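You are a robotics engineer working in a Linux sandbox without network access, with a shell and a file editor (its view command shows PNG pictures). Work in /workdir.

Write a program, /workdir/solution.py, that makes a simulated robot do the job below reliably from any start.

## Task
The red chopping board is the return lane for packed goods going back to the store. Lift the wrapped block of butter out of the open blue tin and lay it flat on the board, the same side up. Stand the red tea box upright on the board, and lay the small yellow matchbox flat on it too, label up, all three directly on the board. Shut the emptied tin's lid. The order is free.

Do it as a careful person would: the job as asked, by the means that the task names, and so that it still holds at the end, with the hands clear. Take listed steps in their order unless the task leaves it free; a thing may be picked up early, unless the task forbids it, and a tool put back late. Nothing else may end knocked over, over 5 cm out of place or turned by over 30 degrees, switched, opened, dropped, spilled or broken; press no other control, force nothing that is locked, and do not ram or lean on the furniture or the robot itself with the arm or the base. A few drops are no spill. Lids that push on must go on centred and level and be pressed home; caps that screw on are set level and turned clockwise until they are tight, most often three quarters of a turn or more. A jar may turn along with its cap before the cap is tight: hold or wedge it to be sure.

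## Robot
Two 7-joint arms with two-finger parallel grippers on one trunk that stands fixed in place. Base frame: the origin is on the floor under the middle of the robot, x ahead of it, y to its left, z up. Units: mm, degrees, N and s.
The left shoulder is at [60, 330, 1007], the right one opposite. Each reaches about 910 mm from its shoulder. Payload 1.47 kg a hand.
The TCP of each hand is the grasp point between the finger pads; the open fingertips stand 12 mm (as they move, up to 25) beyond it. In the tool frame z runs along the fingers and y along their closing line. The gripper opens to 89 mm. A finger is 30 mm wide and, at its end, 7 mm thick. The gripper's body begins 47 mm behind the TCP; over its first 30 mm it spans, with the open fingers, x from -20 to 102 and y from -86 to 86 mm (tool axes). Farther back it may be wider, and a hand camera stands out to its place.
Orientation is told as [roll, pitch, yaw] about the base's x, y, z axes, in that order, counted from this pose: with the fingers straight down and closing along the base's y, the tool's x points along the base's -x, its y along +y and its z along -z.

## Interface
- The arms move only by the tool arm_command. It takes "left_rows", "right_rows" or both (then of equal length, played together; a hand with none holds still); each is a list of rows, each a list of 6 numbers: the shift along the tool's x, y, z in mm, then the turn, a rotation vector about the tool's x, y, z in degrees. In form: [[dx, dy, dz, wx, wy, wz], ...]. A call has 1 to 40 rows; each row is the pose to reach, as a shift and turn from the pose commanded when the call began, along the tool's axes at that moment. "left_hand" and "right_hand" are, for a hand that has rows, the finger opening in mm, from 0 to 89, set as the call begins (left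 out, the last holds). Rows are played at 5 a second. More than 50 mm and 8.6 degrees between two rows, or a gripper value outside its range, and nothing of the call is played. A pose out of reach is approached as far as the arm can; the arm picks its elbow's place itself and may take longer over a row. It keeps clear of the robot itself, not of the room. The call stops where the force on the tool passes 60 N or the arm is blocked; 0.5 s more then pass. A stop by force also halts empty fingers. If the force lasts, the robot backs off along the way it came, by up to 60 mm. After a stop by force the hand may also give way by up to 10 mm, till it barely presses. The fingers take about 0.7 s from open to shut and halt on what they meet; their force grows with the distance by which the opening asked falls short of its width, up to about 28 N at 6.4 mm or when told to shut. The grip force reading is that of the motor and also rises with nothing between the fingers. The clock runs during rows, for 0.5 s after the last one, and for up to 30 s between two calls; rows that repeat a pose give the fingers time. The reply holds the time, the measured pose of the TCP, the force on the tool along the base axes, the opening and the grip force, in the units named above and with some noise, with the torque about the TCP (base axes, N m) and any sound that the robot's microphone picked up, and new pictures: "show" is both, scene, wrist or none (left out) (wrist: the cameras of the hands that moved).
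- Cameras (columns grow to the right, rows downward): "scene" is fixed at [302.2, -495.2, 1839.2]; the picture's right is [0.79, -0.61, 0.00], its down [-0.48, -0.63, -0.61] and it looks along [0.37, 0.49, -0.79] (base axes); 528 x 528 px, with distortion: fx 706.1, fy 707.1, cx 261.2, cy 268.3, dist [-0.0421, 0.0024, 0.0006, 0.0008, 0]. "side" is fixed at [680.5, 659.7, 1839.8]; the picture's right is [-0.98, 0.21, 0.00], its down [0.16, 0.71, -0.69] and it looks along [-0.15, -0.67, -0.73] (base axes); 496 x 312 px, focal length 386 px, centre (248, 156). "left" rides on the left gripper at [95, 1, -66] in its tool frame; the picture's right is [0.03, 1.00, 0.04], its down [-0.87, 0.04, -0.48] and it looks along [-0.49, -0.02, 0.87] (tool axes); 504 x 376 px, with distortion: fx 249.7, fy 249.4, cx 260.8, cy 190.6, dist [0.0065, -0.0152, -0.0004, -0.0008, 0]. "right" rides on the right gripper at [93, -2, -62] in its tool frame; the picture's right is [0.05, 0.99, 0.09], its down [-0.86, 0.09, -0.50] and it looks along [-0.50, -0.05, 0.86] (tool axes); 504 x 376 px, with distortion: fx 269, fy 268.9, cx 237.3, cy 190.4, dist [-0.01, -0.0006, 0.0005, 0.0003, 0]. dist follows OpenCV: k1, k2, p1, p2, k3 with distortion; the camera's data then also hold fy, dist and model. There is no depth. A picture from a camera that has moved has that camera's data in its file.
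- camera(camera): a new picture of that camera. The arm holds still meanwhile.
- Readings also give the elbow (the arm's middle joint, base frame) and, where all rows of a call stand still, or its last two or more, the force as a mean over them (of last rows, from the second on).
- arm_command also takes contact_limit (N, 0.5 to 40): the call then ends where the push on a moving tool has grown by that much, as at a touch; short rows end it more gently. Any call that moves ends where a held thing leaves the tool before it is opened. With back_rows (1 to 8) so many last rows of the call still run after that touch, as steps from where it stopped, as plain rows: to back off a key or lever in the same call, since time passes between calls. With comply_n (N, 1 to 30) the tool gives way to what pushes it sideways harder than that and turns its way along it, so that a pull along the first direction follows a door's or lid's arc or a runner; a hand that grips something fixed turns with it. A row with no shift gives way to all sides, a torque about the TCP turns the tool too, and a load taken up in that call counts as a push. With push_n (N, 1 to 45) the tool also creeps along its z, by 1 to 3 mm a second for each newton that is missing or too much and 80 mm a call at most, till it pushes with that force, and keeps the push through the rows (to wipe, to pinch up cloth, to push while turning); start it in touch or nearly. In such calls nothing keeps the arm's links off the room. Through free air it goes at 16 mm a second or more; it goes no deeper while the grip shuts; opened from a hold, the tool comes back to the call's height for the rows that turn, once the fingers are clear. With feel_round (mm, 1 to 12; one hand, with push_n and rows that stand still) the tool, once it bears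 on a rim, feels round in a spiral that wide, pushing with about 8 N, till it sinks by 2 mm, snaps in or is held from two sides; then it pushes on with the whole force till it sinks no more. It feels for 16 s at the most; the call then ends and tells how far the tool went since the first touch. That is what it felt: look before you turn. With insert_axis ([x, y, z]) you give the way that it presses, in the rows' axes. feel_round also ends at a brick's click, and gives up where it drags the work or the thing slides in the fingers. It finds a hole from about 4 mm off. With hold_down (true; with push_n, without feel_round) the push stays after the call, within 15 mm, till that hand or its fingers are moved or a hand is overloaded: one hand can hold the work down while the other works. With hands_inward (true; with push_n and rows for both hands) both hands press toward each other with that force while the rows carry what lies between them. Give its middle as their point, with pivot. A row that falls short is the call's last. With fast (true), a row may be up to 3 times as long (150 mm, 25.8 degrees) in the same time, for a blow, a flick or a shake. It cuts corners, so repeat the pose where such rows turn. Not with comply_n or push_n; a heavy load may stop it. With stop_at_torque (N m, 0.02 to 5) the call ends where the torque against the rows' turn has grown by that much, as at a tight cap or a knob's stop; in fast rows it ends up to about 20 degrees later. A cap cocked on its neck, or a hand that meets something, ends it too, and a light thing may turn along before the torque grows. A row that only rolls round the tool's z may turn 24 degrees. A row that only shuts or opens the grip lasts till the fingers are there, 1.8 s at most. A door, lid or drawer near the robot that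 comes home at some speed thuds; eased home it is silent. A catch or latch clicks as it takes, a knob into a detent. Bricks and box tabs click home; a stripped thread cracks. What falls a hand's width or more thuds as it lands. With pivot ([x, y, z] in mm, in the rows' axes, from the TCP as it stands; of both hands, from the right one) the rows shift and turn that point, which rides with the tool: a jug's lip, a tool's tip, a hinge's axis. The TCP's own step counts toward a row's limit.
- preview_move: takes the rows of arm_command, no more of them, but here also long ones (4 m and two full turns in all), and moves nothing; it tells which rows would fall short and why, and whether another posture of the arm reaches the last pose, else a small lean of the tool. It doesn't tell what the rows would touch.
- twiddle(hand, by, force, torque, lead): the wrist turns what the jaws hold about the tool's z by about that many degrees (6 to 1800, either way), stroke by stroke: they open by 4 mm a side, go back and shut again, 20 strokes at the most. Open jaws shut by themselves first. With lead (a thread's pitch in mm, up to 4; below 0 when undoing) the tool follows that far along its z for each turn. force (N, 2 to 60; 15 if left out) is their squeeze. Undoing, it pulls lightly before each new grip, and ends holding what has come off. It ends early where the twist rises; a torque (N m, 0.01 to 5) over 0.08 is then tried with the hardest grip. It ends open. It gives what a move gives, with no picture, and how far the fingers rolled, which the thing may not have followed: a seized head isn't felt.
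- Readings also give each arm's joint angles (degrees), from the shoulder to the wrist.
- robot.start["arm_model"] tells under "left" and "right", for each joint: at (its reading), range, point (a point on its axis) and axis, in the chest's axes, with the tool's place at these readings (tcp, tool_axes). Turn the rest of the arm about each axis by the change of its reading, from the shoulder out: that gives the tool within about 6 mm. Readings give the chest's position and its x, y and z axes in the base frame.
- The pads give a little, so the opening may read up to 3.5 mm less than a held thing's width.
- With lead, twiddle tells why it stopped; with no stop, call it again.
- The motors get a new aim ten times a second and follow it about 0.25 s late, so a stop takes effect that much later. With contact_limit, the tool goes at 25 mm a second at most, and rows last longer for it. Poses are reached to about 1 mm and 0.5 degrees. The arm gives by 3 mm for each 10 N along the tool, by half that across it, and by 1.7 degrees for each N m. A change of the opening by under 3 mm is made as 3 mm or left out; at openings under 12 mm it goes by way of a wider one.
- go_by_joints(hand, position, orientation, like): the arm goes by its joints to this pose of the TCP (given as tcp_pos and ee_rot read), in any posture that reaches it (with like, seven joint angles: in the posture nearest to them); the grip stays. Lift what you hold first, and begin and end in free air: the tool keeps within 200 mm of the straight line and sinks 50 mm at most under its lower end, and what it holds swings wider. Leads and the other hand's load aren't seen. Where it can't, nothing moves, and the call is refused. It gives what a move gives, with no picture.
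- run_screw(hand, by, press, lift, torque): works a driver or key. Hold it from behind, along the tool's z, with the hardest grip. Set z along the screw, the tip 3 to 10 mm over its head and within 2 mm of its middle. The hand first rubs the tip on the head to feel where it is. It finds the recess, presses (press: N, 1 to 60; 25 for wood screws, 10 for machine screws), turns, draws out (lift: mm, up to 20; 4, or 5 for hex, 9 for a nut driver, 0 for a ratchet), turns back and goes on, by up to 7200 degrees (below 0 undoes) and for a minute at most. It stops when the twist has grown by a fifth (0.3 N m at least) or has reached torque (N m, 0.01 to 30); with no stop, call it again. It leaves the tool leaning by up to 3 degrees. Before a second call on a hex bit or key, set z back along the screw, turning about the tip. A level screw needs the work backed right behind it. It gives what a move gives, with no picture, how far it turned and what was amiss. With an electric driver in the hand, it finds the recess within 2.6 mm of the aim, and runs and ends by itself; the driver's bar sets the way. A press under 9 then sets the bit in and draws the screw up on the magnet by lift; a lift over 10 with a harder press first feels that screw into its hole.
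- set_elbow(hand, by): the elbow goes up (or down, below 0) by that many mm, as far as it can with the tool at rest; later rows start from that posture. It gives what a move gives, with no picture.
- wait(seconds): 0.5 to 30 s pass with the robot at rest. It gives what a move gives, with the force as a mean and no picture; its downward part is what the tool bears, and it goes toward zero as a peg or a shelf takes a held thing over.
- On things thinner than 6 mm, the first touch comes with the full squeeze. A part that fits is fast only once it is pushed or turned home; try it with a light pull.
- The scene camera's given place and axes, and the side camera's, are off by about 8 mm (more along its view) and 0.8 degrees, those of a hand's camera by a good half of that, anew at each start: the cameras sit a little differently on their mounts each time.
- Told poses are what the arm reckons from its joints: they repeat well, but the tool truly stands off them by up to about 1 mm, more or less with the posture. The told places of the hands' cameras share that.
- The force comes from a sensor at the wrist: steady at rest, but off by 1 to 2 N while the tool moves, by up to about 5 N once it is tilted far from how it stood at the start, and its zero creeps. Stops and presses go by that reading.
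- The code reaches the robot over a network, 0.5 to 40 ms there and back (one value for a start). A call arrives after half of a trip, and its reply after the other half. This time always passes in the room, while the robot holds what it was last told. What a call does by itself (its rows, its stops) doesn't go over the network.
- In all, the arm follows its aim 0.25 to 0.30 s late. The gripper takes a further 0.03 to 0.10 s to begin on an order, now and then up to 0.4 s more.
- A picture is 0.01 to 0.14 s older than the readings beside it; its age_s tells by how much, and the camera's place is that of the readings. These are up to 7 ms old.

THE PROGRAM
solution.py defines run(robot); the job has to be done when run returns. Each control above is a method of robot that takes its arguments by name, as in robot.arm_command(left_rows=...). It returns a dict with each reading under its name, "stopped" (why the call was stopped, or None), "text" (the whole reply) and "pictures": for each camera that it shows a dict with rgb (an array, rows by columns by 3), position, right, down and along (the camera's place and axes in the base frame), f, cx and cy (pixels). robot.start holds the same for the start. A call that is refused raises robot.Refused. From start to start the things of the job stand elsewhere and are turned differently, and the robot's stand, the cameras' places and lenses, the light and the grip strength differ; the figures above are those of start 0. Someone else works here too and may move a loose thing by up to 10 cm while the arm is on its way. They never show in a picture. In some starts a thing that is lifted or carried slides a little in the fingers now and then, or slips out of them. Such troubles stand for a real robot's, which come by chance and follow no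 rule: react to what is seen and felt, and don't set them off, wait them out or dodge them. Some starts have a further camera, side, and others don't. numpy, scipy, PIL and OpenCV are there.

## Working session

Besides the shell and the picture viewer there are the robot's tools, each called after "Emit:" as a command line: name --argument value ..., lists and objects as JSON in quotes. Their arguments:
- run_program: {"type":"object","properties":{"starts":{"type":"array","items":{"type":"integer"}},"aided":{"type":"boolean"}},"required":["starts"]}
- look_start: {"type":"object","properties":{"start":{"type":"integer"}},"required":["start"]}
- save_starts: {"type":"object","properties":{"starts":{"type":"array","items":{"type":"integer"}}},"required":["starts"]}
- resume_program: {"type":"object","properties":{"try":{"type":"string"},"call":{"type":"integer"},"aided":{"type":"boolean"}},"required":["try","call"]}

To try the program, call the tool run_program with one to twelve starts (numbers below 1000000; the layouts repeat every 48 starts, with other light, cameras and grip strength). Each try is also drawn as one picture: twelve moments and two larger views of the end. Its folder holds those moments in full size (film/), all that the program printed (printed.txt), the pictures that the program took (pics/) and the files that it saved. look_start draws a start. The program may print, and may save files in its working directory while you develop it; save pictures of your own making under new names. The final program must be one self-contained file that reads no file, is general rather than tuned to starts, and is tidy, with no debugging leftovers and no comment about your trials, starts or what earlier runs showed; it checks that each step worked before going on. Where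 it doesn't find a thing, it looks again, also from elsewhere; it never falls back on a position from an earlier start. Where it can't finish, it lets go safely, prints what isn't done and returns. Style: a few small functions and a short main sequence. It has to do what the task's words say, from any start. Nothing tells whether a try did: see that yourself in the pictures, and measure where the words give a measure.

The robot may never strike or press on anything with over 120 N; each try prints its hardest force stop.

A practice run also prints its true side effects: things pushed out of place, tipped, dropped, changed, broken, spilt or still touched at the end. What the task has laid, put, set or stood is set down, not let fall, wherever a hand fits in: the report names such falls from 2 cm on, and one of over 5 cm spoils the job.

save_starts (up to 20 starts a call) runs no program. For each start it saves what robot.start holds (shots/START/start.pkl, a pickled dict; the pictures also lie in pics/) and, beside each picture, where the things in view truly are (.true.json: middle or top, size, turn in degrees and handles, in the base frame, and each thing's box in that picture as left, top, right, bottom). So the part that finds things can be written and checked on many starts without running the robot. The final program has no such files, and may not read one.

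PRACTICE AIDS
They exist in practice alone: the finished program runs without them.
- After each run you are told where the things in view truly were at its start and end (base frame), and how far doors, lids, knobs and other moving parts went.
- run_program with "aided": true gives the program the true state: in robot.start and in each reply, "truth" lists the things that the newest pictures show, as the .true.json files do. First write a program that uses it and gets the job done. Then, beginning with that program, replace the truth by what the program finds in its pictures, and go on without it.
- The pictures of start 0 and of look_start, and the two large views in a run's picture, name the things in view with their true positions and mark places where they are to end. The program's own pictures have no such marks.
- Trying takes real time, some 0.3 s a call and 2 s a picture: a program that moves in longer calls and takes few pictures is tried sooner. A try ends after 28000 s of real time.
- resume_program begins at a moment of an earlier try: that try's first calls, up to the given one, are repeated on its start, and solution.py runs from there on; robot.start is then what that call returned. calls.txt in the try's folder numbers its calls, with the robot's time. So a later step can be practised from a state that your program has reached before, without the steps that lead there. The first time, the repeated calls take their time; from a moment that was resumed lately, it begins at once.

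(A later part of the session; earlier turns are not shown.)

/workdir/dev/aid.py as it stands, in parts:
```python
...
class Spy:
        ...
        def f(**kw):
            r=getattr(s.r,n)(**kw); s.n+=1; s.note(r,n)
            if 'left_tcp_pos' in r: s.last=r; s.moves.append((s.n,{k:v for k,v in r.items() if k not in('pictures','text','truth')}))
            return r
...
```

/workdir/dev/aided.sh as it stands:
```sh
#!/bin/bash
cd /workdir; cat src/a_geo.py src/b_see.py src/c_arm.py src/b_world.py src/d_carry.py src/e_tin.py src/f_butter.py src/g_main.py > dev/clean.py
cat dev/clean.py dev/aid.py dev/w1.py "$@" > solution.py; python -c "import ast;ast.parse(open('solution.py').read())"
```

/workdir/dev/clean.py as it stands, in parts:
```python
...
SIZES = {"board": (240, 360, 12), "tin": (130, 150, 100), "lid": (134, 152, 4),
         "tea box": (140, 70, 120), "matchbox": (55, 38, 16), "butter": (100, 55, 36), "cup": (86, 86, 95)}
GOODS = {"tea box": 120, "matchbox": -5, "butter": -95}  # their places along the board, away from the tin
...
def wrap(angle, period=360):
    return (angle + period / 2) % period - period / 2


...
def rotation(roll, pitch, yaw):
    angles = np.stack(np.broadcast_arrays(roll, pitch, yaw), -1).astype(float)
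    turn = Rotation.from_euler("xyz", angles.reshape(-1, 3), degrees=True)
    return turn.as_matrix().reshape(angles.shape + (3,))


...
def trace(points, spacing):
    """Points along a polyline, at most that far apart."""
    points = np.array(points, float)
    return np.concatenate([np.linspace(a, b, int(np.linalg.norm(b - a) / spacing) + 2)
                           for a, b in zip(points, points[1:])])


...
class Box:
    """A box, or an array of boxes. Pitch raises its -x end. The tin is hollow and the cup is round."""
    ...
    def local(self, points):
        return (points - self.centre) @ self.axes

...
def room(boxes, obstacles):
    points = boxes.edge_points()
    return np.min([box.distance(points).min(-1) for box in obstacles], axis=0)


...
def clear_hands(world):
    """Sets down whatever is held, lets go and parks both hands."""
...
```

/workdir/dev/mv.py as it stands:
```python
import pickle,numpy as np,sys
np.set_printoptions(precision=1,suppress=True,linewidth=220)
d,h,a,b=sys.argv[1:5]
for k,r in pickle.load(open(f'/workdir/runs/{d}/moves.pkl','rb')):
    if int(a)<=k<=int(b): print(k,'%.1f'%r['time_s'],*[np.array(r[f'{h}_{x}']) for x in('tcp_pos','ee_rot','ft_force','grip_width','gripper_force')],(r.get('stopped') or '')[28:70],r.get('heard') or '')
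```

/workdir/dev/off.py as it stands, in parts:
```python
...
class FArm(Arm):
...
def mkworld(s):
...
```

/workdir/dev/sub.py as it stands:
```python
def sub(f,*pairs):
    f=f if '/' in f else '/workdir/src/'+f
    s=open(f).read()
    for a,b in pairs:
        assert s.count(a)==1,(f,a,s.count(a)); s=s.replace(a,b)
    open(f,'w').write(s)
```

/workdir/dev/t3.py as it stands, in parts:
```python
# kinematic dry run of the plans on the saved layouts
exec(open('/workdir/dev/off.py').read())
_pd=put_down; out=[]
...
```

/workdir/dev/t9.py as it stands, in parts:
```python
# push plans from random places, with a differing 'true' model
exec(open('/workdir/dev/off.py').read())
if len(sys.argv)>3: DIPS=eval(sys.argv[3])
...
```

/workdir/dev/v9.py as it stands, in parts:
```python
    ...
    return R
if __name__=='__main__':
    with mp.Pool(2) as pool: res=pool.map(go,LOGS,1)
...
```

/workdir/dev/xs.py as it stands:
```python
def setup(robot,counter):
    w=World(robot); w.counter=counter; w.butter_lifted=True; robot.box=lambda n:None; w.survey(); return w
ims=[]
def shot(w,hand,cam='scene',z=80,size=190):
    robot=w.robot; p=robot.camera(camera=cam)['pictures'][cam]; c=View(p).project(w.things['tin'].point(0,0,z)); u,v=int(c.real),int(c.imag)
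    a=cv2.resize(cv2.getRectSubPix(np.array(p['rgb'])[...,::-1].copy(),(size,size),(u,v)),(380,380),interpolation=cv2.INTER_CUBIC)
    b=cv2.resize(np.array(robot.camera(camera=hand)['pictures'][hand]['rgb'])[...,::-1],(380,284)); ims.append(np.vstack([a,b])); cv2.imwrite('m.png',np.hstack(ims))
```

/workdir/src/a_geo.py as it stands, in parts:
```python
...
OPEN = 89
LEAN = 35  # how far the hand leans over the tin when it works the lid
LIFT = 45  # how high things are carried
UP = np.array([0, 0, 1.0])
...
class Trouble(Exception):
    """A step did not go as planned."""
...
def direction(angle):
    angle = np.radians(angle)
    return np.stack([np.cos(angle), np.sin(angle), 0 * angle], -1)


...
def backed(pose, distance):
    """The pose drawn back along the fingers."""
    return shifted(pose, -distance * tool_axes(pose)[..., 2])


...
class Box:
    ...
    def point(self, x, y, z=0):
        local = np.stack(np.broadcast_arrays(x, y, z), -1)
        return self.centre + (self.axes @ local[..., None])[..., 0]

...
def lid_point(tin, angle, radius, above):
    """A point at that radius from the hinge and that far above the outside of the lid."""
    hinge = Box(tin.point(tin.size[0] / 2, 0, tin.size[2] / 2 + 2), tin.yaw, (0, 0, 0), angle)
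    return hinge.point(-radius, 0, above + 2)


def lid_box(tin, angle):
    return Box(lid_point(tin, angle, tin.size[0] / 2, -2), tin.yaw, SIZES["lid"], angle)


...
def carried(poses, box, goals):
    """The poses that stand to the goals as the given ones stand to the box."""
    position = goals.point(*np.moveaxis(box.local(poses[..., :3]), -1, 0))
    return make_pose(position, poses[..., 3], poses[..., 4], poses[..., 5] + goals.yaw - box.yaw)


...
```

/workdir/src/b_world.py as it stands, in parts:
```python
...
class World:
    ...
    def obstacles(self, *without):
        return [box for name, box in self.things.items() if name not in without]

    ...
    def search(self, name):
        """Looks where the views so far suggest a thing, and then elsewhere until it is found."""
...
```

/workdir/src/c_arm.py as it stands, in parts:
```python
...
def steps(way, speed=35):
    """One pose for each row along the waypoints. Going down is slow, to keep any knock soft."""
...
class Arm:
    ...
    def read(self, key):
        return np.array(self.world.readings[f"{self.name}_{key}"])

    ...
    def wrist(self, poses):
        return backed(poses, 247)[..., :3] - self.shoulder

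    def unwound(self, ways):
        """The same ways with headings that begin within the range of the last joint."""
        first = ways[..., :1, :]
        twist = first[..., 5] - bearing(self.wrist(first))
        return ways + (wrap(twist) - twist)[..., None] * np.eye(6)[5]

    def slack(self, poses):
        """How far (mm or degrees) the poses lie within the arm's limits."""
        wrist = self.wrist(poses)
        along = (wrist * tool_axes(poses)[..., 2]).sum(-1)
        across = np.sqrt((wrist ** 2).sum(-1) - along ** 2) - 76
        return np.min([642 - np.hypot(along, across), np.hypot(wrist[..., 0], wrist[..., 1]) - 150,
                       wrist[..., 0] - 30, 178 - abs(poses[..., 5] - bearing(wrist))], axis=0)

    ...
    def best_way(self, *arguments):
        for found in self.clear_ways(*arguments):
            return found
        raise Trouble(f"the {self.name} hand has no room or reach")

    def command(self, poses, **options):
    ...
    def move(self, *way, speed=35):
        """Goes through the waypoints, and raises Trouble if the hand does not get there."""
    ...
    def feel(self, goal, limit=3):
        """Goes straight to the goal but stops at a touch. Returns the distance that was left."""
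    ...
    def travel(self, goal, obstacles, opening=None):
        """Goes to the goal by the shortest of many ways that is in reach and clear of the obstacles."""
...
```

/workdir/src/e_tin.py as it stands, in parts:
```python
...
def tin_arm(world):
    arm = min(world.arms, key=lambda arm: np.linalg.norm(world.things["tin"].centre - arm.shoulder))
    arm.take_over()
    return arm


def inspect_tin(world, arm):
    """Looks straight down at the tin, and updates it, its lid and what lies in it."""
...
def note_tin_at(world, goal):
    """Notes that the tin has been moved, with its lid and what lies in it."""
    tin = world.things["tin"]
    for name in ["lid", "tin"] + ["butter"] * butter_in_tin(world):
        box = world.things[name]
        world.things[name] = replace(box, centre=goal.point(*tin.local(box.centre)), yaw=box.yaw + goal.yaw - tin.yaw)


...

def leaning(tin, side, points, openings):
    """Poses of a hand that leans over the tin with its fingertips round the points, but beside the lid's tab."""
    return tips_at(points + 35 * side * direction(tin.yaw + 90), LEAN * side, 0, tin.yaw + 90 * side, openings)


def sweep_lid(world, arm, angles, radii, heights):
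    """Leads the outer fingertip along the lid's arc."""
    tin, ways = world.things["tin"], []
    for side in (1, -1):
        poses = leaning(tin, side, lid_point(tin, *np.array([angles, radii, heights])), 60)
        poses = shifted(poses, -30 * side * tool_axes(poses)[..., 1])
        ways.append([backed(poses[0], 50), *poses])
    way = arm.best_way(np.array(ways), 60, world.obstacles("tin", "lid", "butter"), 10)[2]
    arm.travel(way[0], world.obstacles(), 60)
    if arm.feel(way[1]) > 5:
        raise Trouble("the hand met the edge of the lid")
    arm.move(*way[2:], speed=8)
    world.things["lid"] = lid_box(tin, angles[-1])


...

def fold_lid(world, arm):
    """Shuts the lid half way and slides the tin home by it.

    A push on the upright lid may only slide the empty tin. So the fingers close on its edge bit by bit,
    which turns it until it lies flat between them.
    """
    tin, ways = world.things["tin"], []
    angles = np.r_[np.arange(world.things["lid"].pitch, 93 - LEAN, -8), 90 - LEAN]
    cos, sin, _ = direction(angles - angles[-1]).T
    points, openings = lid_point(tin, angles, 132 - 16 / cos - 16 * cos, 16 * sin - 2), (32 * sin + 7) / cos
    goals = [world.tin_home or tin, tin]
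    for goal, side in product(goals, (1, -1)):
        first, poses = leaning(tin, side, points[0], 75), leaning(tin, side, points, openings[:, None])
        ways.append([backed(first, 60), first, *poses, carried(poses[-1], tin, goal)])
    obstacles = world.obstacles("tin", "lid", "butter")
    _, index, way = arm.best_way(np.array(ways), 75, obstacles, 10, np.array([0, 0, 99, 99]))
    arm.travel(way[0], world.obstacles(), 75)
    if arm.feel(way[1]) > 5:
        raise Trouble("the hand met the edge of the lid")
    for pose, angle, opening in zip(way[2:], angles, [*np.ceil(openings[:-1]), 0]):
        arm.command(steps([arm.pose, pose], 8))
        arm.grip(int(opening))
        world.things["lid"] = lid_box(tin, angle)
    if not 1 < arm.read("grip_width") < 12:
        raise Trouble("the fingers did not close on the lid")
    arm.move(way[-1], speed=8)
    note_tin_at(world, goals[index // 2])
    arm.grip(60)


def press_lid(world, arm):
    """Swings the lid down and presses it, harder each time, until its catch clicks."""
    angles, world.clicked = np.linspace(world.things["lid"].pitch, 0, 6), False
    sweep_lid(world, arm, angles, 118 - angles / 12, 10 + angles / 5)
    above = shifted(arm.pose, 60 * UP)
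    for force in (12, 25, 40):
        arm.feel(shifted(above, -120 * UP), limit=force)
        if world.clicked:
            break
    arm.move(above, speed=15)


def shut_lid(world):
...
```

View /workdir/runs/060_start51/film.png

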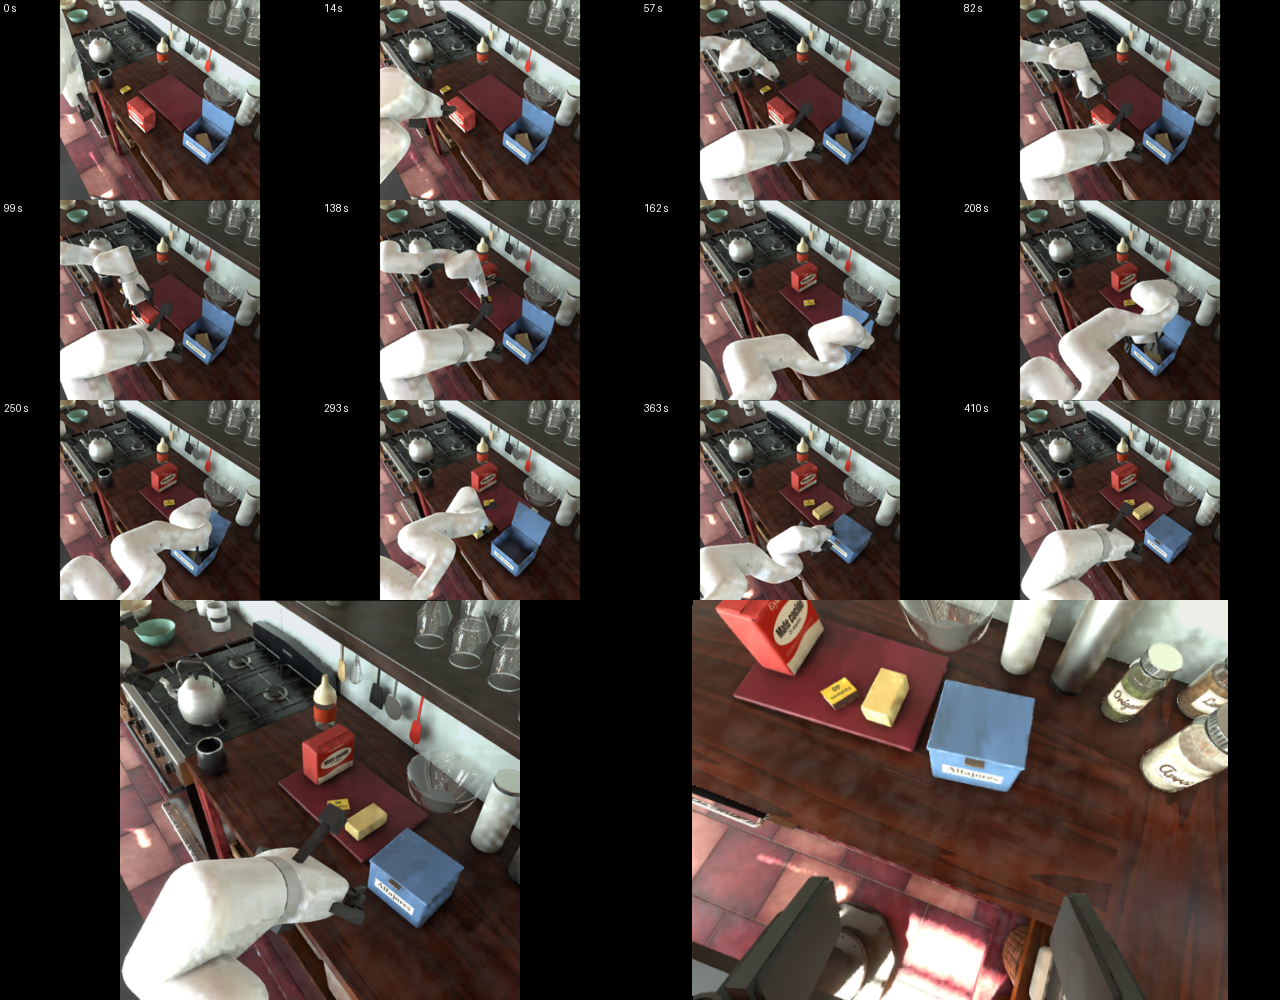

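```bash
cd /workdir && cat > /tmp/p.py <<'E'
import sys; sys.path.insert(0,'/workdir/dev')
from sub import sub
sub('a_geo.py',('LEAN = 35  # how far the hand leans over the tin when it works the lid\n',''))
sub('e_tin.py',('''def leaning(tin, side, points, openings):''','''def leaning(tin, side, points, leans, opening):'''),
("LEAN * side, 0, tin.yaw + 90 * side, openings)","leans * side, 0, tin.yaw + 90 * side, opening)"),
("np.array([angles, radii, heights])), 60)","np.array([angles, radii, heights])), 35, 60)"))
s=open('/workdir/src/e_tin.py').read()
a=s.index('def fold_lid'); b=s.index('def press_lid')
s=s[:a]+'''def fold_way(tin, angle, side, lean, halt, goal):
    """The hand takes the lid's edge between its fingers, tilts it to the halt, lines up with it and leads it on."""
    keys = np.array([(angle, lean), (halt, lean + angle - halt), (halt, 90 - halt), (55, 35)])
    angles, leans = (np.interp(np.arange(10) / 3, range(4), values) for values in keys.T)
    cos, sin, _ = direction(angles + leans - 90).T
    poses = leaning(tin, side, lid_point(tin, angles, 132 - 16 / cos - 16 * cos, 16 * sin - 2), leans, 40)
    return [backed(poses[0], 60), *poses, carried(poses[-1], tin, goal)]


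def fold_lid(world, arm):
    """Shuts the lid half way and slides the tin home by it. A mere push might slide the empty tin away."""
    tin, angle = world.things["tin"], world.things["lid"].pitch
    options = list(product((1, -1), (20, 25, 30), np.minimum((65, 70, 75, 80), angle), (world.tin_home or tin, tin)))
    costs = np.array([abs(lean - 25) + abs(halt - 70) + 99 * (goal is tin) for _, lean, halt, goal in options])
    ways = np.array([fold_way(tin, angle, *option) for option in options])
    _, index, way = arm.best_way(ways, 75, world.obstacles("tin", "lid", "butter"), 15, costs)
    _, lean, _, goal = options[index]
    arm.travel(way[0], world.obstacles(), 75)
    if arm.feel(way[1]) > 5:
        raise Trouble("the hand met the edge of the lid")
    cos, sin, _ = direction(abs(angle + lean - 90))
    arm.grip(round((32 * sin + 7) / cos) + 6)
    for pose in way[2:8]:
        arm.command(steps([arm.pose, pose], 5))
    arm.grip(0)
    if not 1 < arm.read("grip_width") < 14:
        raise Trouble("the fingers did not close on the lid")
    arm.move(*way[8:], speed=8)
    world.things["lid"] = lid_box(tin, 55)
    note_tin_at(world, goal)
    arm.grip(60)


'''+s[b:]
open('/workdir/src/e_tin.py','w').write(s)
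E
python /tmp/p.py; cat > dev/x6.py <<'E'
def _run(robot):
    w=setup(robot,COUNTER); arm=tin_arm(w); tin=inspect_tin(w,arm); w.tin_home=replace(tin,centre=tin.point(75,0)); 
    w.things['shelf'].centre+=75*direction(tin.yaw)
    print('home',w.tin_home.centre,tin.yaw)
    g=arm.grip; n=[0]
    def grip(o):
        if o==0: shot(w,'right')
        g(o); n[0]+=1
        if o==0 or 20<o<55 or (o==60 and len(ims)<4): shot(w,'right')
    arm.grip=grip
    shut_lid(w); shot(w,'right'); print(w.things['tin'])
COUNTER=902
E
dev/aided.sh dev/xs.py dev/x6.py; cd dev; python t3.py 0 1 4 6 14 19 24 31 35 | cut -c1-150
```

```text
0 yaw -6 t:L30[-25 120] m:L15[-40 -15] b:R0[-190 -150] b:L15[ -40 -105] pull 75 rows 683 minx [201, 201] 2s
1 yaw 54 t:L30[-25 120] m:L15[-40 -15] b:L1[-190 -120] b:L15[ -40 -105] pull 75 rows 629 minx [39, 201] 3s
4 yaw 1 t:L45[-25 120] m:L15[-40 -15] b:R0[-190 -120] b:L30[ -25 -105] pull 118 rows 731 minx [201, 201] 2s
6 yaw 51 t:L30[-25 120] m:L15[-40 -15] b:L1[-190 -105] b:L15[ -40 -105] pull 75 rows 601 minx [156, 201] 2s
14 yaw -42 t:R45[-25 120] m:R15[-40 -15] b:R0[-190 -105] b:R30[ 20 -90] pull 75 rows 621 minx [201, 200] 2s
19 yaw -38 t:R30[-25 120] m:R15[-40 -15] b:R0[-190  -75] b:R30[ 20 -90] pull 75 rows 606 minx [201, 122] 2s
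24 yaw -22 t:L30[-25 120] m:L30[-40 -15] b:R0[-190  -90] b:L30[ -40 -105] pull 75 rows 696 minx [201, 201] 2s
31 yaw -56 t:R30[-25 120] m:R15[-40 -15] b:R0[-190 -105] b:R30[ 20 -90] pull 75 rows 616 minx [201, 132] 2s
35 yaw 7 t:L15[-25 120] m:L15[-40 -15] b:R0[-190 -105] b:R45[   5 -105] pull 114 rows 667 minx [201, 201] 2s
```

Emit:
resume_program --try "060_start48" --call 159 --aided true

```text
start 48: the program ran to its end; ended at 457 s after 51 calls; force stops 0; side effects: none; picture: runs/061_start48/film.png
truly, at the start (base frame, mm): butter middle [696.0, -201.0, 924.0], turned 56.0 degrees; chopping board middle [757.0, 155.0, 908.0], turned 172.0 degrees; tea box middle [519.0, -134.0, 962.0], turned 106.0 degrees; matchbox middle [497.0, 220.0, 910.0], turned -96.0 degrees; pantry tin lid middle [763.0, -198.0, 1069.0], turned to 88.6 degrees (shut 0.0, open 105.0); matchbox tray middle [497.0, 220.0, 907.0], slid to 0.0 (shut 0.0, open 38.0)
truly, at the end (base frame, mm): 
truly, parts that move: pantry tin lid turns from 0 (shut) to 105 (open) degrees: 88.6 at the start, -0 to 104 on the way, -0 at the end; matchbox tray slides from 0 (shut) to 38 (open) mm: 0 at the start, 0 to 0 on the way, 0 at the end
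home [ 706.7 -189.9  952. ] -5.239705328089366
Box(centre=array([ 701.3, -188.5,  952. ]), yaw=np.float64(-5.1163261460874825), size=(130, 150, 100), pitch=0, name='tin')
t=456 calls 51
```

View /workdir/runs/061_start48/m.png

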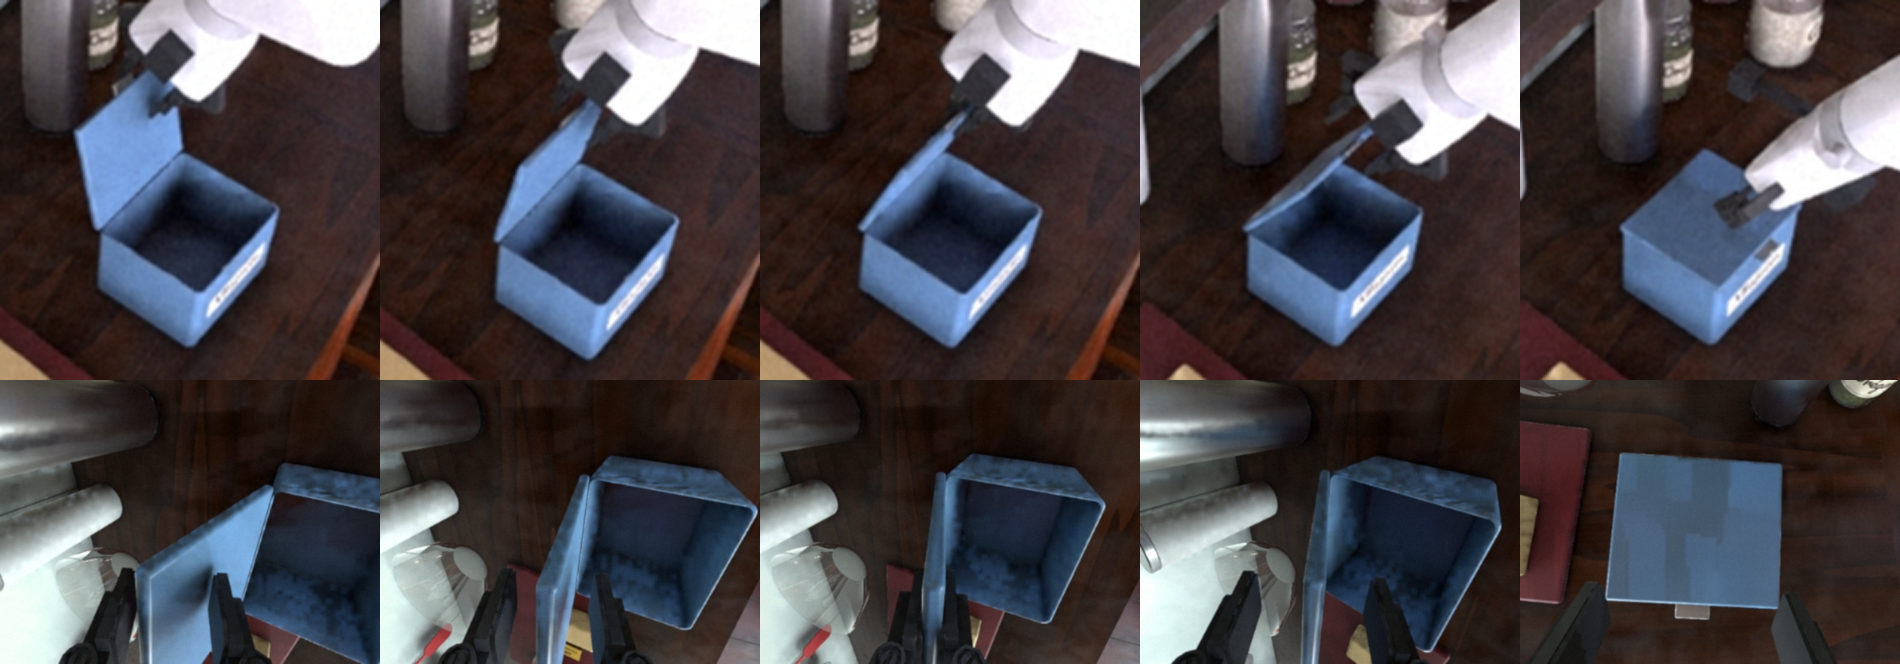

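```bash
cd /workdir && python dev/mv.py 061_start48 right 14 47 | cut -c1-110; sed -i 's/COUNTER=902/COUNTER=895/' dev/x6.py; dev/aided.sh dev/xs.py dev/x6.py
```

```text
14 395.7 [ 580.7 -176.7 1093. ] [ -0.4  34.1 174.5] [ 1.3 -0.9  0. ] 88.8 0.0  
16 397.3 [ 576.9 -178.  1091.8] [  0.5  34.  175. ] [ 1.5 -1.3  0.1] 88.8 0.1  
18 403.4 [ 693.5 -224.2 1172.2] [-24.7  -0.2  85.1] [ 1.3 -0.6  0. ] 88.8 0.1  
19 405.1 [ 693.7 -224.2 1172.5] [-24.9  -0.3  85.1] [ 0.8 -0.8 -0.1] 74.8 0.1  
20 408.1 [ 719.  -225.8 1118.2] [-25.2   0.1  84.6] [ 1.2 -0.6  0.4] 74.8 0.0  
21 410.0 [ 718.9 -225.7 1118.2] [-25.2   0.1  84.6] [ 1.1 -0.6  0.4] 42.0 0.0  
24 411.6 [ 694.7 -224.7 1121.9] [-36.5   0.   84.6] [ 1.7 -1.3  0.1] 42.0 0.3  
25 413.1 [ 671.6 -221.9 1120.1] [-48.3  -0.3  84.8] [ 2.7 -1.4  2.9] 42.4 0.8  
26 415.3 [ 648.7 -219.2 1117.6] [-60.6  -0.2  85.1] [ 2.1 -2.3  8. ] 43.6 3.4  
27 416.6 [ 648.  -220.6 1109.6] [-46.1   0.5  84.8] [ 2.3 -1.3  0.3] 42.4 0.0  
28 417.5 [ 649.7 -219.2 1120.1] [-33.4  -0.3  84.8] [ 1.6 -1.3  0.1] 42.4 0.2  
29 418.6 [ 651.6 -220.3 1120.8] [-20.    0.2  84.8] [ 0.6 -0.3  0.2] 42.4 0.1  
32 420.6 [ 651.4 -220.4 1119.8] [-19.9   0.3  84.8] [ 0.3 -0.5 -0.1] 8.0 28.2  
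35 424.4 [ 697.6 -224.6 1105.1] [-34.8   0.   84.7] [ 1.8 -1.   0.2] 8.0 27.8  
36 426.4 [ 697.9 -224.4 1105.6] [-34.9   0.   84.7] [ 1.5 -1.3 -0.1] 60.0 0.0  
39 432.2 [ 597.5 -286.7 1133.1] [   9.4   -0.1 -161.7] [0.3 0.  0. ] 60.0 0.0  
40 436.4 [ 664.1 -151.9 1153. ] [ 35.1   0.5 -95.5] [ 1.5 -1.3  0.3] 60.0 0.1  
41 439.1 [ 692.1 -153.2 1109.9] [ 35.1  -0.2 -95. ] [ 1.6 -1.4  0.1] 60.0 0.1  
42 443.6 [ 620.6 -147.2 1015.4] [ 34.9   0.1 -95.5] [ 1.3 -1.1  0.2] 60.0 0.1  
43 445.3 [ 622.2 -146.5 1008.6] [ 35.6   0.4 -95.4] [ 1.5 -1.   3.1] 60.4 1.0 ): the force on the tool changed
44 446.7 [ 621.9 -145.8 1009. ] [ 35.5   0.3 -95.4] [ 1.6 -1.   3.6] 60.4 1.9 ): the force on the tool changed
45 448.2 [ 619.9 -147.5 1073.5] [ 34.1  -0.2 -95.3] [ 1.6 -0.7  0.3] 60.0 0.1  
46 453.6 [ 652.  -184.9 1091.9] [  0.2  33.8 174.7] [ 1.3 -1.1  0.1] 60.0 0.1  
47 454.3 [ 651.8 -184.8 1092.4] [ -0.2  34.2 174.5] [ 1.4 -1.1  0. ] 60.0 0.1  
```

Emit:
resume_program --try "052_start51" --call 356 --aided true

```text
start 51: the program ran to its end; ended at 827 s after 53 calls; force stops 0; side effects: none; picture: runs/062_start51/film.png
truly, at the start (base frame, mm): butter middle [682.0, -317.0, 917.0], turned -117.0 degrees; chopping board middle [768.0, -11.0, 901.0], turned -178.0 degrees; tea box middle [539.0, -27.0, 955.0], turned 95.0 degrees; matchbox middle [587.0, 218.0, 903.0], turned 4.0 degrees; pantry tin lid middle [743.0, -305.0, 1062.0], turned to 79.6 degrees (shut 0.0, open 105.0); mate cup middle [529.0, 329.0, 943.0], turned -138.0 degrees
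truly, at the end (base frame, mm): butter middle [728.0, -113.0, 925.0], turned -28.0 degrees; chopping board middle [769.0, -11.0, 901.0], turned -178.0 degrees; tea box middle [615.0, 26.0, 964.0], turned 124.0 degrees; matchbox middle [785.0, -37.0, 915.0], turned -133.0 degrees; pantry tin lid middle [691.0, -311.0, 1000.0], turned to -0.0 degrees (shut 0.0, open 105.0); pantry tin middle [691.0, -311.0, 945.0], turned -83.0 degrees; mate cup middle [529.0, 329.0, 943.0], turned -138.0 degrees; straw tin lid middle [954.0, -326.0, 1102.0], turned 131.0 degrees; straw tin middle [954.0, -326.0, 995.0], turned 131.0 degrees; thermos flask middle [943.0, -448.0, 1033.0], turned 144.0 degrees; matchbox tray middle [785.0, -37.0, 913.0], slid to 0.0 (shut 0.0, open 38.0); kettle lid middle [625.0, 585.0, 1045.0], turned -127.0 degrees; lid middle [909.0, -564.0, 1019.0], turned -103.0 degrees; glass bowl middle [958.0, -159.0, 946.0], turned -111.0 degrees; storage jar middle [909.0, -564.0, 959.0], turned -103.0 degrees; lid middle [794.0, -676.0, 1039.0], turned -105.0 degrees
truly, parts that move: pantry tin lid turns from 0 (shut) to 105 (open) degrees: 79.6 at the start, -0 to 102.4 on the way, -0 at the end; matchbox tray slides from 0 (shut) to 38 (open) mm: 0 at the start, 0 to 0 on the way, 0 at the end; gas cooker oven knob turns from 0 (shut) to 210 (open) degrees: 0 at the start, 0 to 0 on the way, 0 at the end
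home [ 687.1 -310.1  945. ] 6.636253019093389
Box(centre=array([ 690.4, -309.6,  945. ]), yaw=np.float64(6.909450092804065), size=(130, 150, 100), pitch=0, name='tin')
t=826 calls 53
```

```bash
cd /workdir && cat > /tmp/p.py <<'E'
import sys; sys.path.insert(0,'/workdir/dev')
from sub import sub
sub('e_tin.py',('''    way = arm.best_way(np.array(ways), 60, world.obstacles("tin", "lid", "butter"), 10)[2]
''','''    turns = abs(wrap(np.array(ways)[:, 0, 5] - arm.pose[5]))
    way = arm.best_way(np.array(ways), 60, world.obstacles("tin", "lid", "butter"), 10, turns / 5)[2]
'''))
E
python /tmp/p.py; cat > dev/t10.py <<'E'
# kinematic dry runs on perturbed layouts
exec(open('/workdir/dev/off.py').read())
import traceback
def perturb(w,r):
    T=w.things; b=T['board']; piv=b.point(-150,-100); da=r.normal(0,4); dx=np.r_[r.normal(0,22,2),0]
    for n in T:
        if n!='counter': T[n]=replace(T[n],centre=piv+dx+rotation(0,0,da)@(T[n].centre-piv),yaw=T[n].yaw+da)
    for n,s in (('tea box',25),('matchbox',25),('tin',12)):
        for _ in range(100):
            c=replace(T[n],centre=T[n].centre+np.r_[r.normal(0,s,2),0],yaw=T[n].yaw+(r.normal(0,4) if n=='tin' else r.uniform(-90,90)))
            if room(c,w.obstacles(n,'counter','lid','butter'))>12: T[n]=c; break
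    tin=T['tin']; T['lid']=lid_box(tin,r.uniform(75,105)); T['butter']=Box(tin.point(0,0,-28),tin.yaw+r.choice([-39,39]),SIZES['butter'])
def go(a):
    st,seed=a; w=mkworld(st); perturb(w,np.random.default_rng(seed*100+st)); out=[]
    for step,args in [(bring_to_board,(n,)) for n in GOODS]+[(shut_lid,()),(push_tin_back,())]:
        for k in range(3):
            try: step(w,*args); break
            except Trouble as e:
                out.append('%s%s: %s'%(step.__name__[:5],args,'>'.join(f.name for f in traceback.extract_tb(e.__traceback__)[2:]))); clear_hands(w)
        else: out=out[:-2]+['FAIL']; break
    t=w.things['tin']
    return a,out,'d%.0f'%min(np.linalg.norm((t.centre-a.shoulder)[:2]) for a in w.arms)
if __name__=='__main__':
  L=list(map(int,sys.argv[3:])) or [s for s in range(36) if s!=7]
  with mp.Pool(2) as pool:
    n=0
    for a,o,d in pool.imap(go,[(s,k) for k in range(int(sys.argv[1]),int(sys.argv[2])) for s in L]):
        n+=1
        if o: print(a,d,*o,flush=True)
    print(n,'runs')
E
cd dev; timeout 570 python t10.py 0 15 1 2 6 14 19 31
```

```text
(1, 2) d564 bring('matchbox',): put_down>travel FAIL
(1, 3) d528 bring('matchbox',): put_down>travel FAIL
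(1, 7) d551 bring('matchbox',): put_down>travel FAIL
(1, 10) d583 bring('matchbox',): pick_up>choose_grasp FAIL
(1, 12) d572 bring('matchbox',): pick_up>choose_grasp FAIL
(1, 14) d580 bring('matchbox',): put_down>travel
90 runs
```

```bash
cd /workdir/dev; timeout 570 python t10.py 20 25
```

```text
(32, 20) d632 bring('tea box',): pick_up>choose_grasp FAIL
(17, 21) d542 bring('butter',):  FAIL
(35, 21) d607 bring('butter',): put_down>set_down_way>best_way FAIL
(29, 22) d608 bring('butter',): put_down>set_down_way>best_way FAIL
(4, 23) d614 bring('butter',): put_down>set_down_way>best_way FAIL
(29, 23) d612 bring('butter',): put_down>set_down_way>best_way FAIL
(27, 24) d605 bring('butter',): put_down>set_down_way>best_way FAIL
175 runs
```

```bash
cd /workdir/dev; cat > t11.py <<'E'
__name__='x'; exec(open('/workdir/dev/t10.py').read())
_t=FArm.travel
def travel(s,goal,*a):
    p=s.pose
    try: return _t(s,goal,*a)
    except Trouble:
        g=s.unwound(goal[None])[0]; print('  travel',s.name,p,g,'wrist',s.wrist(p),s.wrist(g),'slack',s.slack(np.array([p,g])),s.slack(steps([p,g],15)).min()); raise
FArm.travel=travel
_s=put_down
def put_down(w,arm,name,hold,h):
    b=w.things['board']; o='  put %s %s hold %s from %s'%(name,arm.name,hold,b.local(w.things[name].centre)[:2])
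    try: _s(w,arm,name,hold,h); o+=' to %s'%b.local(w.things[name].centre)[:2]
    finally: print(o)
_p=perturb
def perturb(w,r):
    _p(w,r); b=w.things['board']; print(' board',b.centre,'%.0f'%b.yaw,*['%s %s %.0f'%(n,b.local(t.centre)[:2],wrap(t.yaw-b.yaw,180)) for n,t in w.things.items() if n in('tin','tea box','matchbox','cup')])
for a in sys.argv[1:]: print(go(eval(a)))
E
python t11.py 1,2 1,3 1,10 32,20 17,21 35,21 29,22 27,24 | uniq
```

```text
 board [403.2 620.9 904. ] 45 tin [ -25.9 -339. ] 15 tea box [-192.4 -316.3] 46 matchbox [-55.7 226.5] 72 cup [-194.  268.] -37
  put tea box left hold [ 489.1  256.5 1005.4    0.    30.    90.7] from [-192.4 -316.3] to [-25. 120.]
  travel left [201.2 749.  974.6   0.   30.  -63.7] [380.4 577.1 974.6   0.   30.   44.7] wrist [ 86.4 529.6 181.5] [232.6 160.2 181.5] slack [ 33.6 132.5] 40.10950184462877
  put matchbox left hold [201.2 749.  929.6   0.   30.  -63.7] from [-55.7 226.5]
  travel left [ 430.  350. 1240.    0.   45.  -15.] [184.3 783.  995.4   0.   30.  -63.7] wrist [201.3  65.2 407.7] [ 69.5 563.7 202.3] slack [61.6 31.4] 31.356296061550267
((1, 2), ["bring('matchbox',): put_down>put_down>travel>travel", 'FAIL'], 'd564')
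 board [399.7 621.2 904. ] 39 tin [ -30.8 -340.5] 16 tea box [-212. -310.] 18 matchbox [-72.7 224.7] -26 cup [-194.  268.] -37
  put tea box left hold [ 425.1  243.1 1005.4    0.    30.    56.6] from [-212. -310.] to [-25. 120.]
  travel left [201.4 757.2 972.6   0.   30.  -77.9] [373.2 580.8 972.6   0.   30.   38.6] wrist [115.5 547.9 179.5] [216.7 173.8 179.5] slack [ 22.  127.8] 28.766626666239745
  put matchbox left hold [201.4 757.2 927.6   0.   30.  -77.9] from [-72.7 224.7]
  travel left [ 430.  350. 1240.    0.   45.  -15.] [193.4 794.3 993.4   0.   30.  -77.9] wrist [201.3  65.2 407.7] [107.5 585.1 200.4] slack [61.6 20.5] 20.537249049204092
((1, 3), ["bring('matchbox',): put_down>put_down>travel>travel", 'FAIL'], 'd528')
 board [425.8 639.4 904. ] 41 tin [ -14.2 -347.2] 25 tea box [-192.6 -373.1] -78 matchbox [-84.8 228. ] -2 cup [-194.  268.] -37
  put tea box left hold [ 519.9  233.5 1005.4    0.    30.   -37.1] from [-192.6 -373.1] to [-25. 120.]
((1, 10), ["bring('matchbox',): pick_up>choose_grasp", 'FAIL'], 'd583')
 board [686.3 257.2 899. ] 2 tin [ -62.1 -328.6] 4 tea box [-191.7 -295.5] -88 matchbox [-362.5  303.2] 37 cup [-220.  258.] -3
((32, 20), ["bring('tea box',): pick_up>choose_grasp", 'FAIL'], 'd632')
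 board [644.7 173.  912. ] 1 tin [  11.3 -409.5] -8 tea box [-143.7 -345.2] 34 matchbox [-179.3   90. ] 76 cup [-176.  230.] -5
  put tea box right hold [ 504.2 -179.  1020.3    0.    45.    35.5] from [-143.7 -345.2] to [-10.  75.]
  put matchbox right hold [462.6 255.2 936.3   0.   15.   77.4] from [-179.3   90. ] to [-190.  -15.]
  put matchbox right hold [450.2 148.4 937.6   0.   30.   46.3] from [-190.  -15.] to [  5. -45.]
  put butter right hold [ 592.3 -227.4  953.     0.     0.  -147.8] from [ -61.8 -399.1] to [-190.  -90.]
  put butter right hold [454.7  76.3 945.1   0.   15.   46.3] from [-190.  -90.] to [-190.  -90.]
((17, 21), ["bring('butter',): ", 'FAIL'], 'd542')
 board [762.7 198.7 909. ] 18 tin [ -64.4 -286.1] -8 tea box [-234.5  110.9] 81 matchbox [-200.3  224.6] 31 cup [-158.  324.] -13
  put tea box left hold [ 505.3  235.  1004.3    0.    15.   -81. ] from [-234.5  110.9] to [-25. 120.]
  put matchbox left hold [501.1 348.8 933.3   0.   15.   48.8] from [-200.3  224.6] to [-40. -15.]
  put butter right hold [ 630.1 -121.8  950.     0.     0.  -130.9] from [-224.  -264.9]
((35, 21), ["bring('butter',): put_down>put_down>set_down_way>best_way", 'FAIL'], 'd607')
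 board [853.7 110.6 911. ] -20 tin [  32.2 -298.3] 21 tea box [-202.  -266.8] 41 matchbox [-213.1 -138. ] 70 cup [-310.  270.] 19
  put tea box left hold [ 566.9  -73.1 1019.3    0.    45.    20.6] from [-202.  -266.8] to [-25. 120.]
  put matchbox left hold [601.6  48.5 936.6   0.   30.   49.7] from [-213.1 -138. ] to [-40. -15.]
  put butter right hold [ 649.7 -183.   952.     0.     0.  -140. ] from [ -91.1 -345.6]
((29, 22), ["bring('butter',): put_down>put_down>set_down_way>best_way", 'FAIL'], 'd608')
 board [790.1 188.8 915. ] 9 tin [-114.6 -320. ] 9 tea box [-226.9  -12. ] -29 matchbox [-200.4  181.5] 11 cup [-214.  374.] -6
  put tea box left hold [ 564.1  141.9 1016.4    0.    30.   -19.3] from [-226.9  -12. ] to [  5. 120.]
  put matchbox left hold [559.7 334.4 939.3   0.   15.   20.3] from [-200.4  181.5] to [-40. -15.]
  put butter right hold [ 644.5 -173.5  956.     0.     0.  -122.6] from [-201.9 -334.1]
((27, 24), ["bring('butter',): put_down>put_down>set_down_way>best_way", 'FAIL'], 'd605')
```

```bash
cd /workdir && cat > /tmp/l.py <<'E'
exec(open('/workdir/dev/off.py').read())
for st in range(36):
    try: w=mkworld(st)
    except Exception as e: continue
    T=w.things; b=T['board']
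    print(st,'front %.0f'%(b.centre[:2]@direction(b.yaw)[:2]),*['%s %s'%(n[:3],b.local(T[n].centre)[:2].round()) for n in('tea box','matchbox','cup') if n in T],'gaps',*['%.0f'%room(T[a],[T[c]]) for a,c in (('tea box','tin'),('matchbox','tin'),('matchbox','tea box'),('matchbox','cup'),('tea box','cup'),('tea box','board'),('matchbox','board')) if c in T])
E
python /tmp/l.py
```

```text
0 front 728 tea [-195. -319.] mat [-267.   28.] cup [-298.  286.] gaps 60 315 244 188 495 72 127
1 front 749 tea [-191. -325.] mat [-75. 242.] cup [-194.  268.] gaps 16 468 501 54 491 99 29
2 front 797 tea [-184. -182.] mat [-52. 283.] cup [-262.  340.] gaps 59 488 380 148 408 15 73
3 front 767 tea [-229.   -8.] mat [-173.  235.] cup [-244.  324.] gaps 155 442 150 40 219 71 37
4 front 790 tea [-212. -336.] mat [-258.    9.] cup [-236.  314.] gaps 44 261 208 230 529 86 106
5 front 721 tea [-215. -296.] mat [-220.  246.] cup [-230.  366.] gaps 52 496 431 57 543 72 72
6 front 742 tea [-233. -159.] mat [-238.   18.] gaps 95 251 71 38 85
8 front 766 tea [-256. -112.] mat [-202.   75.] cup [-188.  340.] gaps 136 288 66 193 339 61 58
9 front 803 tea [-292. -148.] mat [-283.   25.] cup [-146.  314.] gaps 142 274 54 254 364 102 130
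10 front 762 tea [-239.   33.] mat [-253.  163.] cup [-172.  294.] gaps 238 359 55 92 158 41 100
11 front 802 tea [-241.  -46.] mat [-287.  241.] cup [-192.  284.] gaps 166 463 192 34 216 83 135
12 front 719 tea [-178. -265.] mat [-299.   44.] gaps 38 340 228 48 158
13 front 724 tea [-190. -239.] mat [-254.  151.] cup [-302.  246.] gaps 26 406 316 41 404 27 101
14 front 734 tea [-221.  -33.] mat [-259.   77.] cup [-280.  288.] gaps 166 313 17 137 209 43 110
15 front 719 tea [-239. -164.] mat [-203.   95.] cup [-184.  266.] gaps 80 309 186 97 345 46 51
16 front 779 tea [-255. -266.] mat [-285.  204.] cup [-300.  308.] gaps 98 421 362 35 458 93 132
17 front 676 tea [-170. -337.] mat [-178.  120.] cup [-176.  230.] gaps 55 423 281 37 447 80 33
18 front 793 tea [-244. -232.] mat [-262.  223.] cup [-188.  288.] gaps 46 466 246 32 410 66 114
19 front 805 tea [-271. -113.] mat [-166.  249.] cup [-98. 296.] gaps 84 435 203 12 332 87 48
20 front 721 tea [-220. -128.] mat [-111.  308.] cup [-298.  276.] gaps 114 534 292 127 297 48 99
21 front 677 tea [-147. -390.] mat [-224.  172.] cup [-324.  232.] gaps 47 445 439 41 529 132 74
22 front 764 tea [-254. -125.] mat [-185.   38.] cup [-160.  358.] gaps 134 284 70 245 371 62 34
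23 front 738 tea [-198. -261.] mat [-227.  113.] cup [-240.  266.] gaps 65 378 284 90 415 43 79
24 front 744 tea [-255. -208.] mat [-268.  219.] cup [-262.  300.] gaps 100 440 242 6 388 64 119
25 front 757 tea [-247.  119.] mat [-130.  221.] cup [-300.  304.] gaps 294 400 81 113 79 71 20
26 front 783 tea [-245. -245.] mat [-267.  -34.] cup [-110.  364.] gaps 20 184 153 360 541 51 118
27 front 767 tea [-233.  -21.] mat [-167.  232.] cup [-214.  374.] gaps 142 427 149 78 274 47 39
28 front 755 tea [-194. -145.] mat [-236.  -14.] cup [-236.  298.] gaps 66 256 35 250 327 30 88
29 front 749 tea [-179. -250.] mat [-186. -107.] cup [-310.  270.] gaps 107 194 25 323 418 16 34
30 front 794 tea [-213.  -46.] mat [-239.  165.] cup [-186.  300.] gaps 152 380 110 71 227 42 87
31 front 734 tea [-158. -261.] mat [-297.   45.] cup [-314.  298.] gaps 36 370 199 177 474 47 149
32 front 734 tea [-205. -285.] mat [-308.  288.] cup [-220.  258.] gaps 41 519 478 17 427 57 156
33 front 641 tea [ -50. -308.] mat [-256.  184.] cup [-196.  252.] gaps 38 546 393 28 460 58 104
34 front 752 tea [-257. -106.] mat [-242.  213.] cup [-206.  276.] gaps 103 400 232 -2 282 59 89
35 front 779 tea [-242.  113.] mat [-202.  267.] cup [-158.  324.] gaps 253 443 47 10 105 81 66
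```

```bash
cd /workdir && cat dev/aid.py | head -60; cat > /tmp/d.py <<'E'
import glob,re
for d in sorted(glob.glob('/workdir/runs/0[3-6]*')):
    try: L=open(d+'/trace.txt').read().split('\n')
    except: continue
    on=False; o=[]
    for i,l in enumerate(L):
        if l.startswith('touch_board'): on=True
        if l.startswith('clear_hands'): break
        m=re.search(r'see (.*) #(\d+) .* moved (\d+)',l)
        if on and m and int(m[3])>25 and m[1]!='butter': o.append(m[1]+'#'+m[2]+':'+m[3])
    if on: print(d[-11:].strip('/'),*o,end='; ')
E
python /tmp/d.py
```

```text
# ======== practice aid: truth instead of vision, logging
import pickle
np.set_printoptions(precision=1,suppress=True,linewidth=200)
class Spy:
    def __init__(s,robot): s.r=robot; s.start=robot.start; s.Refused=robot.Refused; s.K={}; s.log=[]; s.moves=[]; s.n=0; s.last=robot.start; s.note(robot.start,'start')
    def note(s,r,n):
        for t in r.get('truth',[]) or []: s.K[t['name']]=t
        for c,p in (r.get('pictures') or {}).items(): s.log.append((n,c,dict(p,rgb=cv2.imencode('.jpg',np.array(p['rgb']),[1,98,cv2.IMWRITE_JPEG_SAMPLING_FACTOR,cv2.IMWRITE_JPEG_SAMPLING_FACTOR_444])[1]),r.get('truth'),dict(s.K),{k:v for k,v in s.last.items() if k.startswith(('left_','right_'))}))
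        if r.get('heard'): say('   heard',r['heard'])
    def __getattr__(s,n):
        def f(**kw):
            r=getattr(s.r,n)(**kw); s.n+=1; s.note(r,n)
            if 'left_tcp_pos' in r: s.last=r; s.moves.append((s.n,{k:v for k,v in r.items() if k not in('pictures','text','truth')}))
            return r
        return f
    def fresh(s):
        for c in ('scene','side','right','left'):
            tr=s.r.camera(camera=c).get('truth',[]) or []
            for t in tr: s.K[t['name']]=t
            if {'butter','pantry tin lid'}<={t['name'] for t in tr}: return
        print('stale')
    def box(s,name):
        if name in('tin','lid'):
            L=s.K['pantry tin lid']; yaw=float(bearing(np.array(L['axis']))-90); tin=Box(np.array(L['pivot'])-65*direction(yaw)-52*UP,yaw,SIZES['tin'],name="tin")
            return tin if name=='tin' else lid_box(tin,L['now'])
        t=s.K.get({'board':'chopping board','cup':'mate cup'}.get(name,name))
        if t is None: return None
        return Box(np.array(t['centre'],float),wrap(t['yaw'],180),SIZES[name])
    def rel(s,tag=''):
        tin,b=s.box('tin'),s.box('butter')
        print(tag,'butter',tin.local(b.centre)[:2],'%.0f'%wrap(b.yaw-tin.yaw,180),'tin',tin.centre[:2],'%.0f'%tin.yaw,'lid %.0f'%s.box('lid').pitch)
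031_start19 tea box#10:93; 032_start11; 032_start2; 032_start31 tin#33:26; 032_start35 tea box#12:78; 039_start35; 042_start11; 042_start2; 042_start31; 042_start35; 050_start11 tea box#13:61; 050_start19; 050_start2; 050_start28; 050_start31; 050_start35 tea box#12:55; 051_start11; 051_start18; 051_start19 tea box#13:62; 051_start26; 051_start5; 051_start8; 052_start48; 052_start49; 052_start51; 052_start52; 052_start54; 052_start55; 052_start57; 052_start58; 052_start60; 052_start61; 052_start62 tea box#13:79; 052_start63; 060_start35; 060_start48; 060_start51 tea box#13:54; 060_start52; 060_start55 tin#26:33; 060_start57 tea box#13:89; 
```

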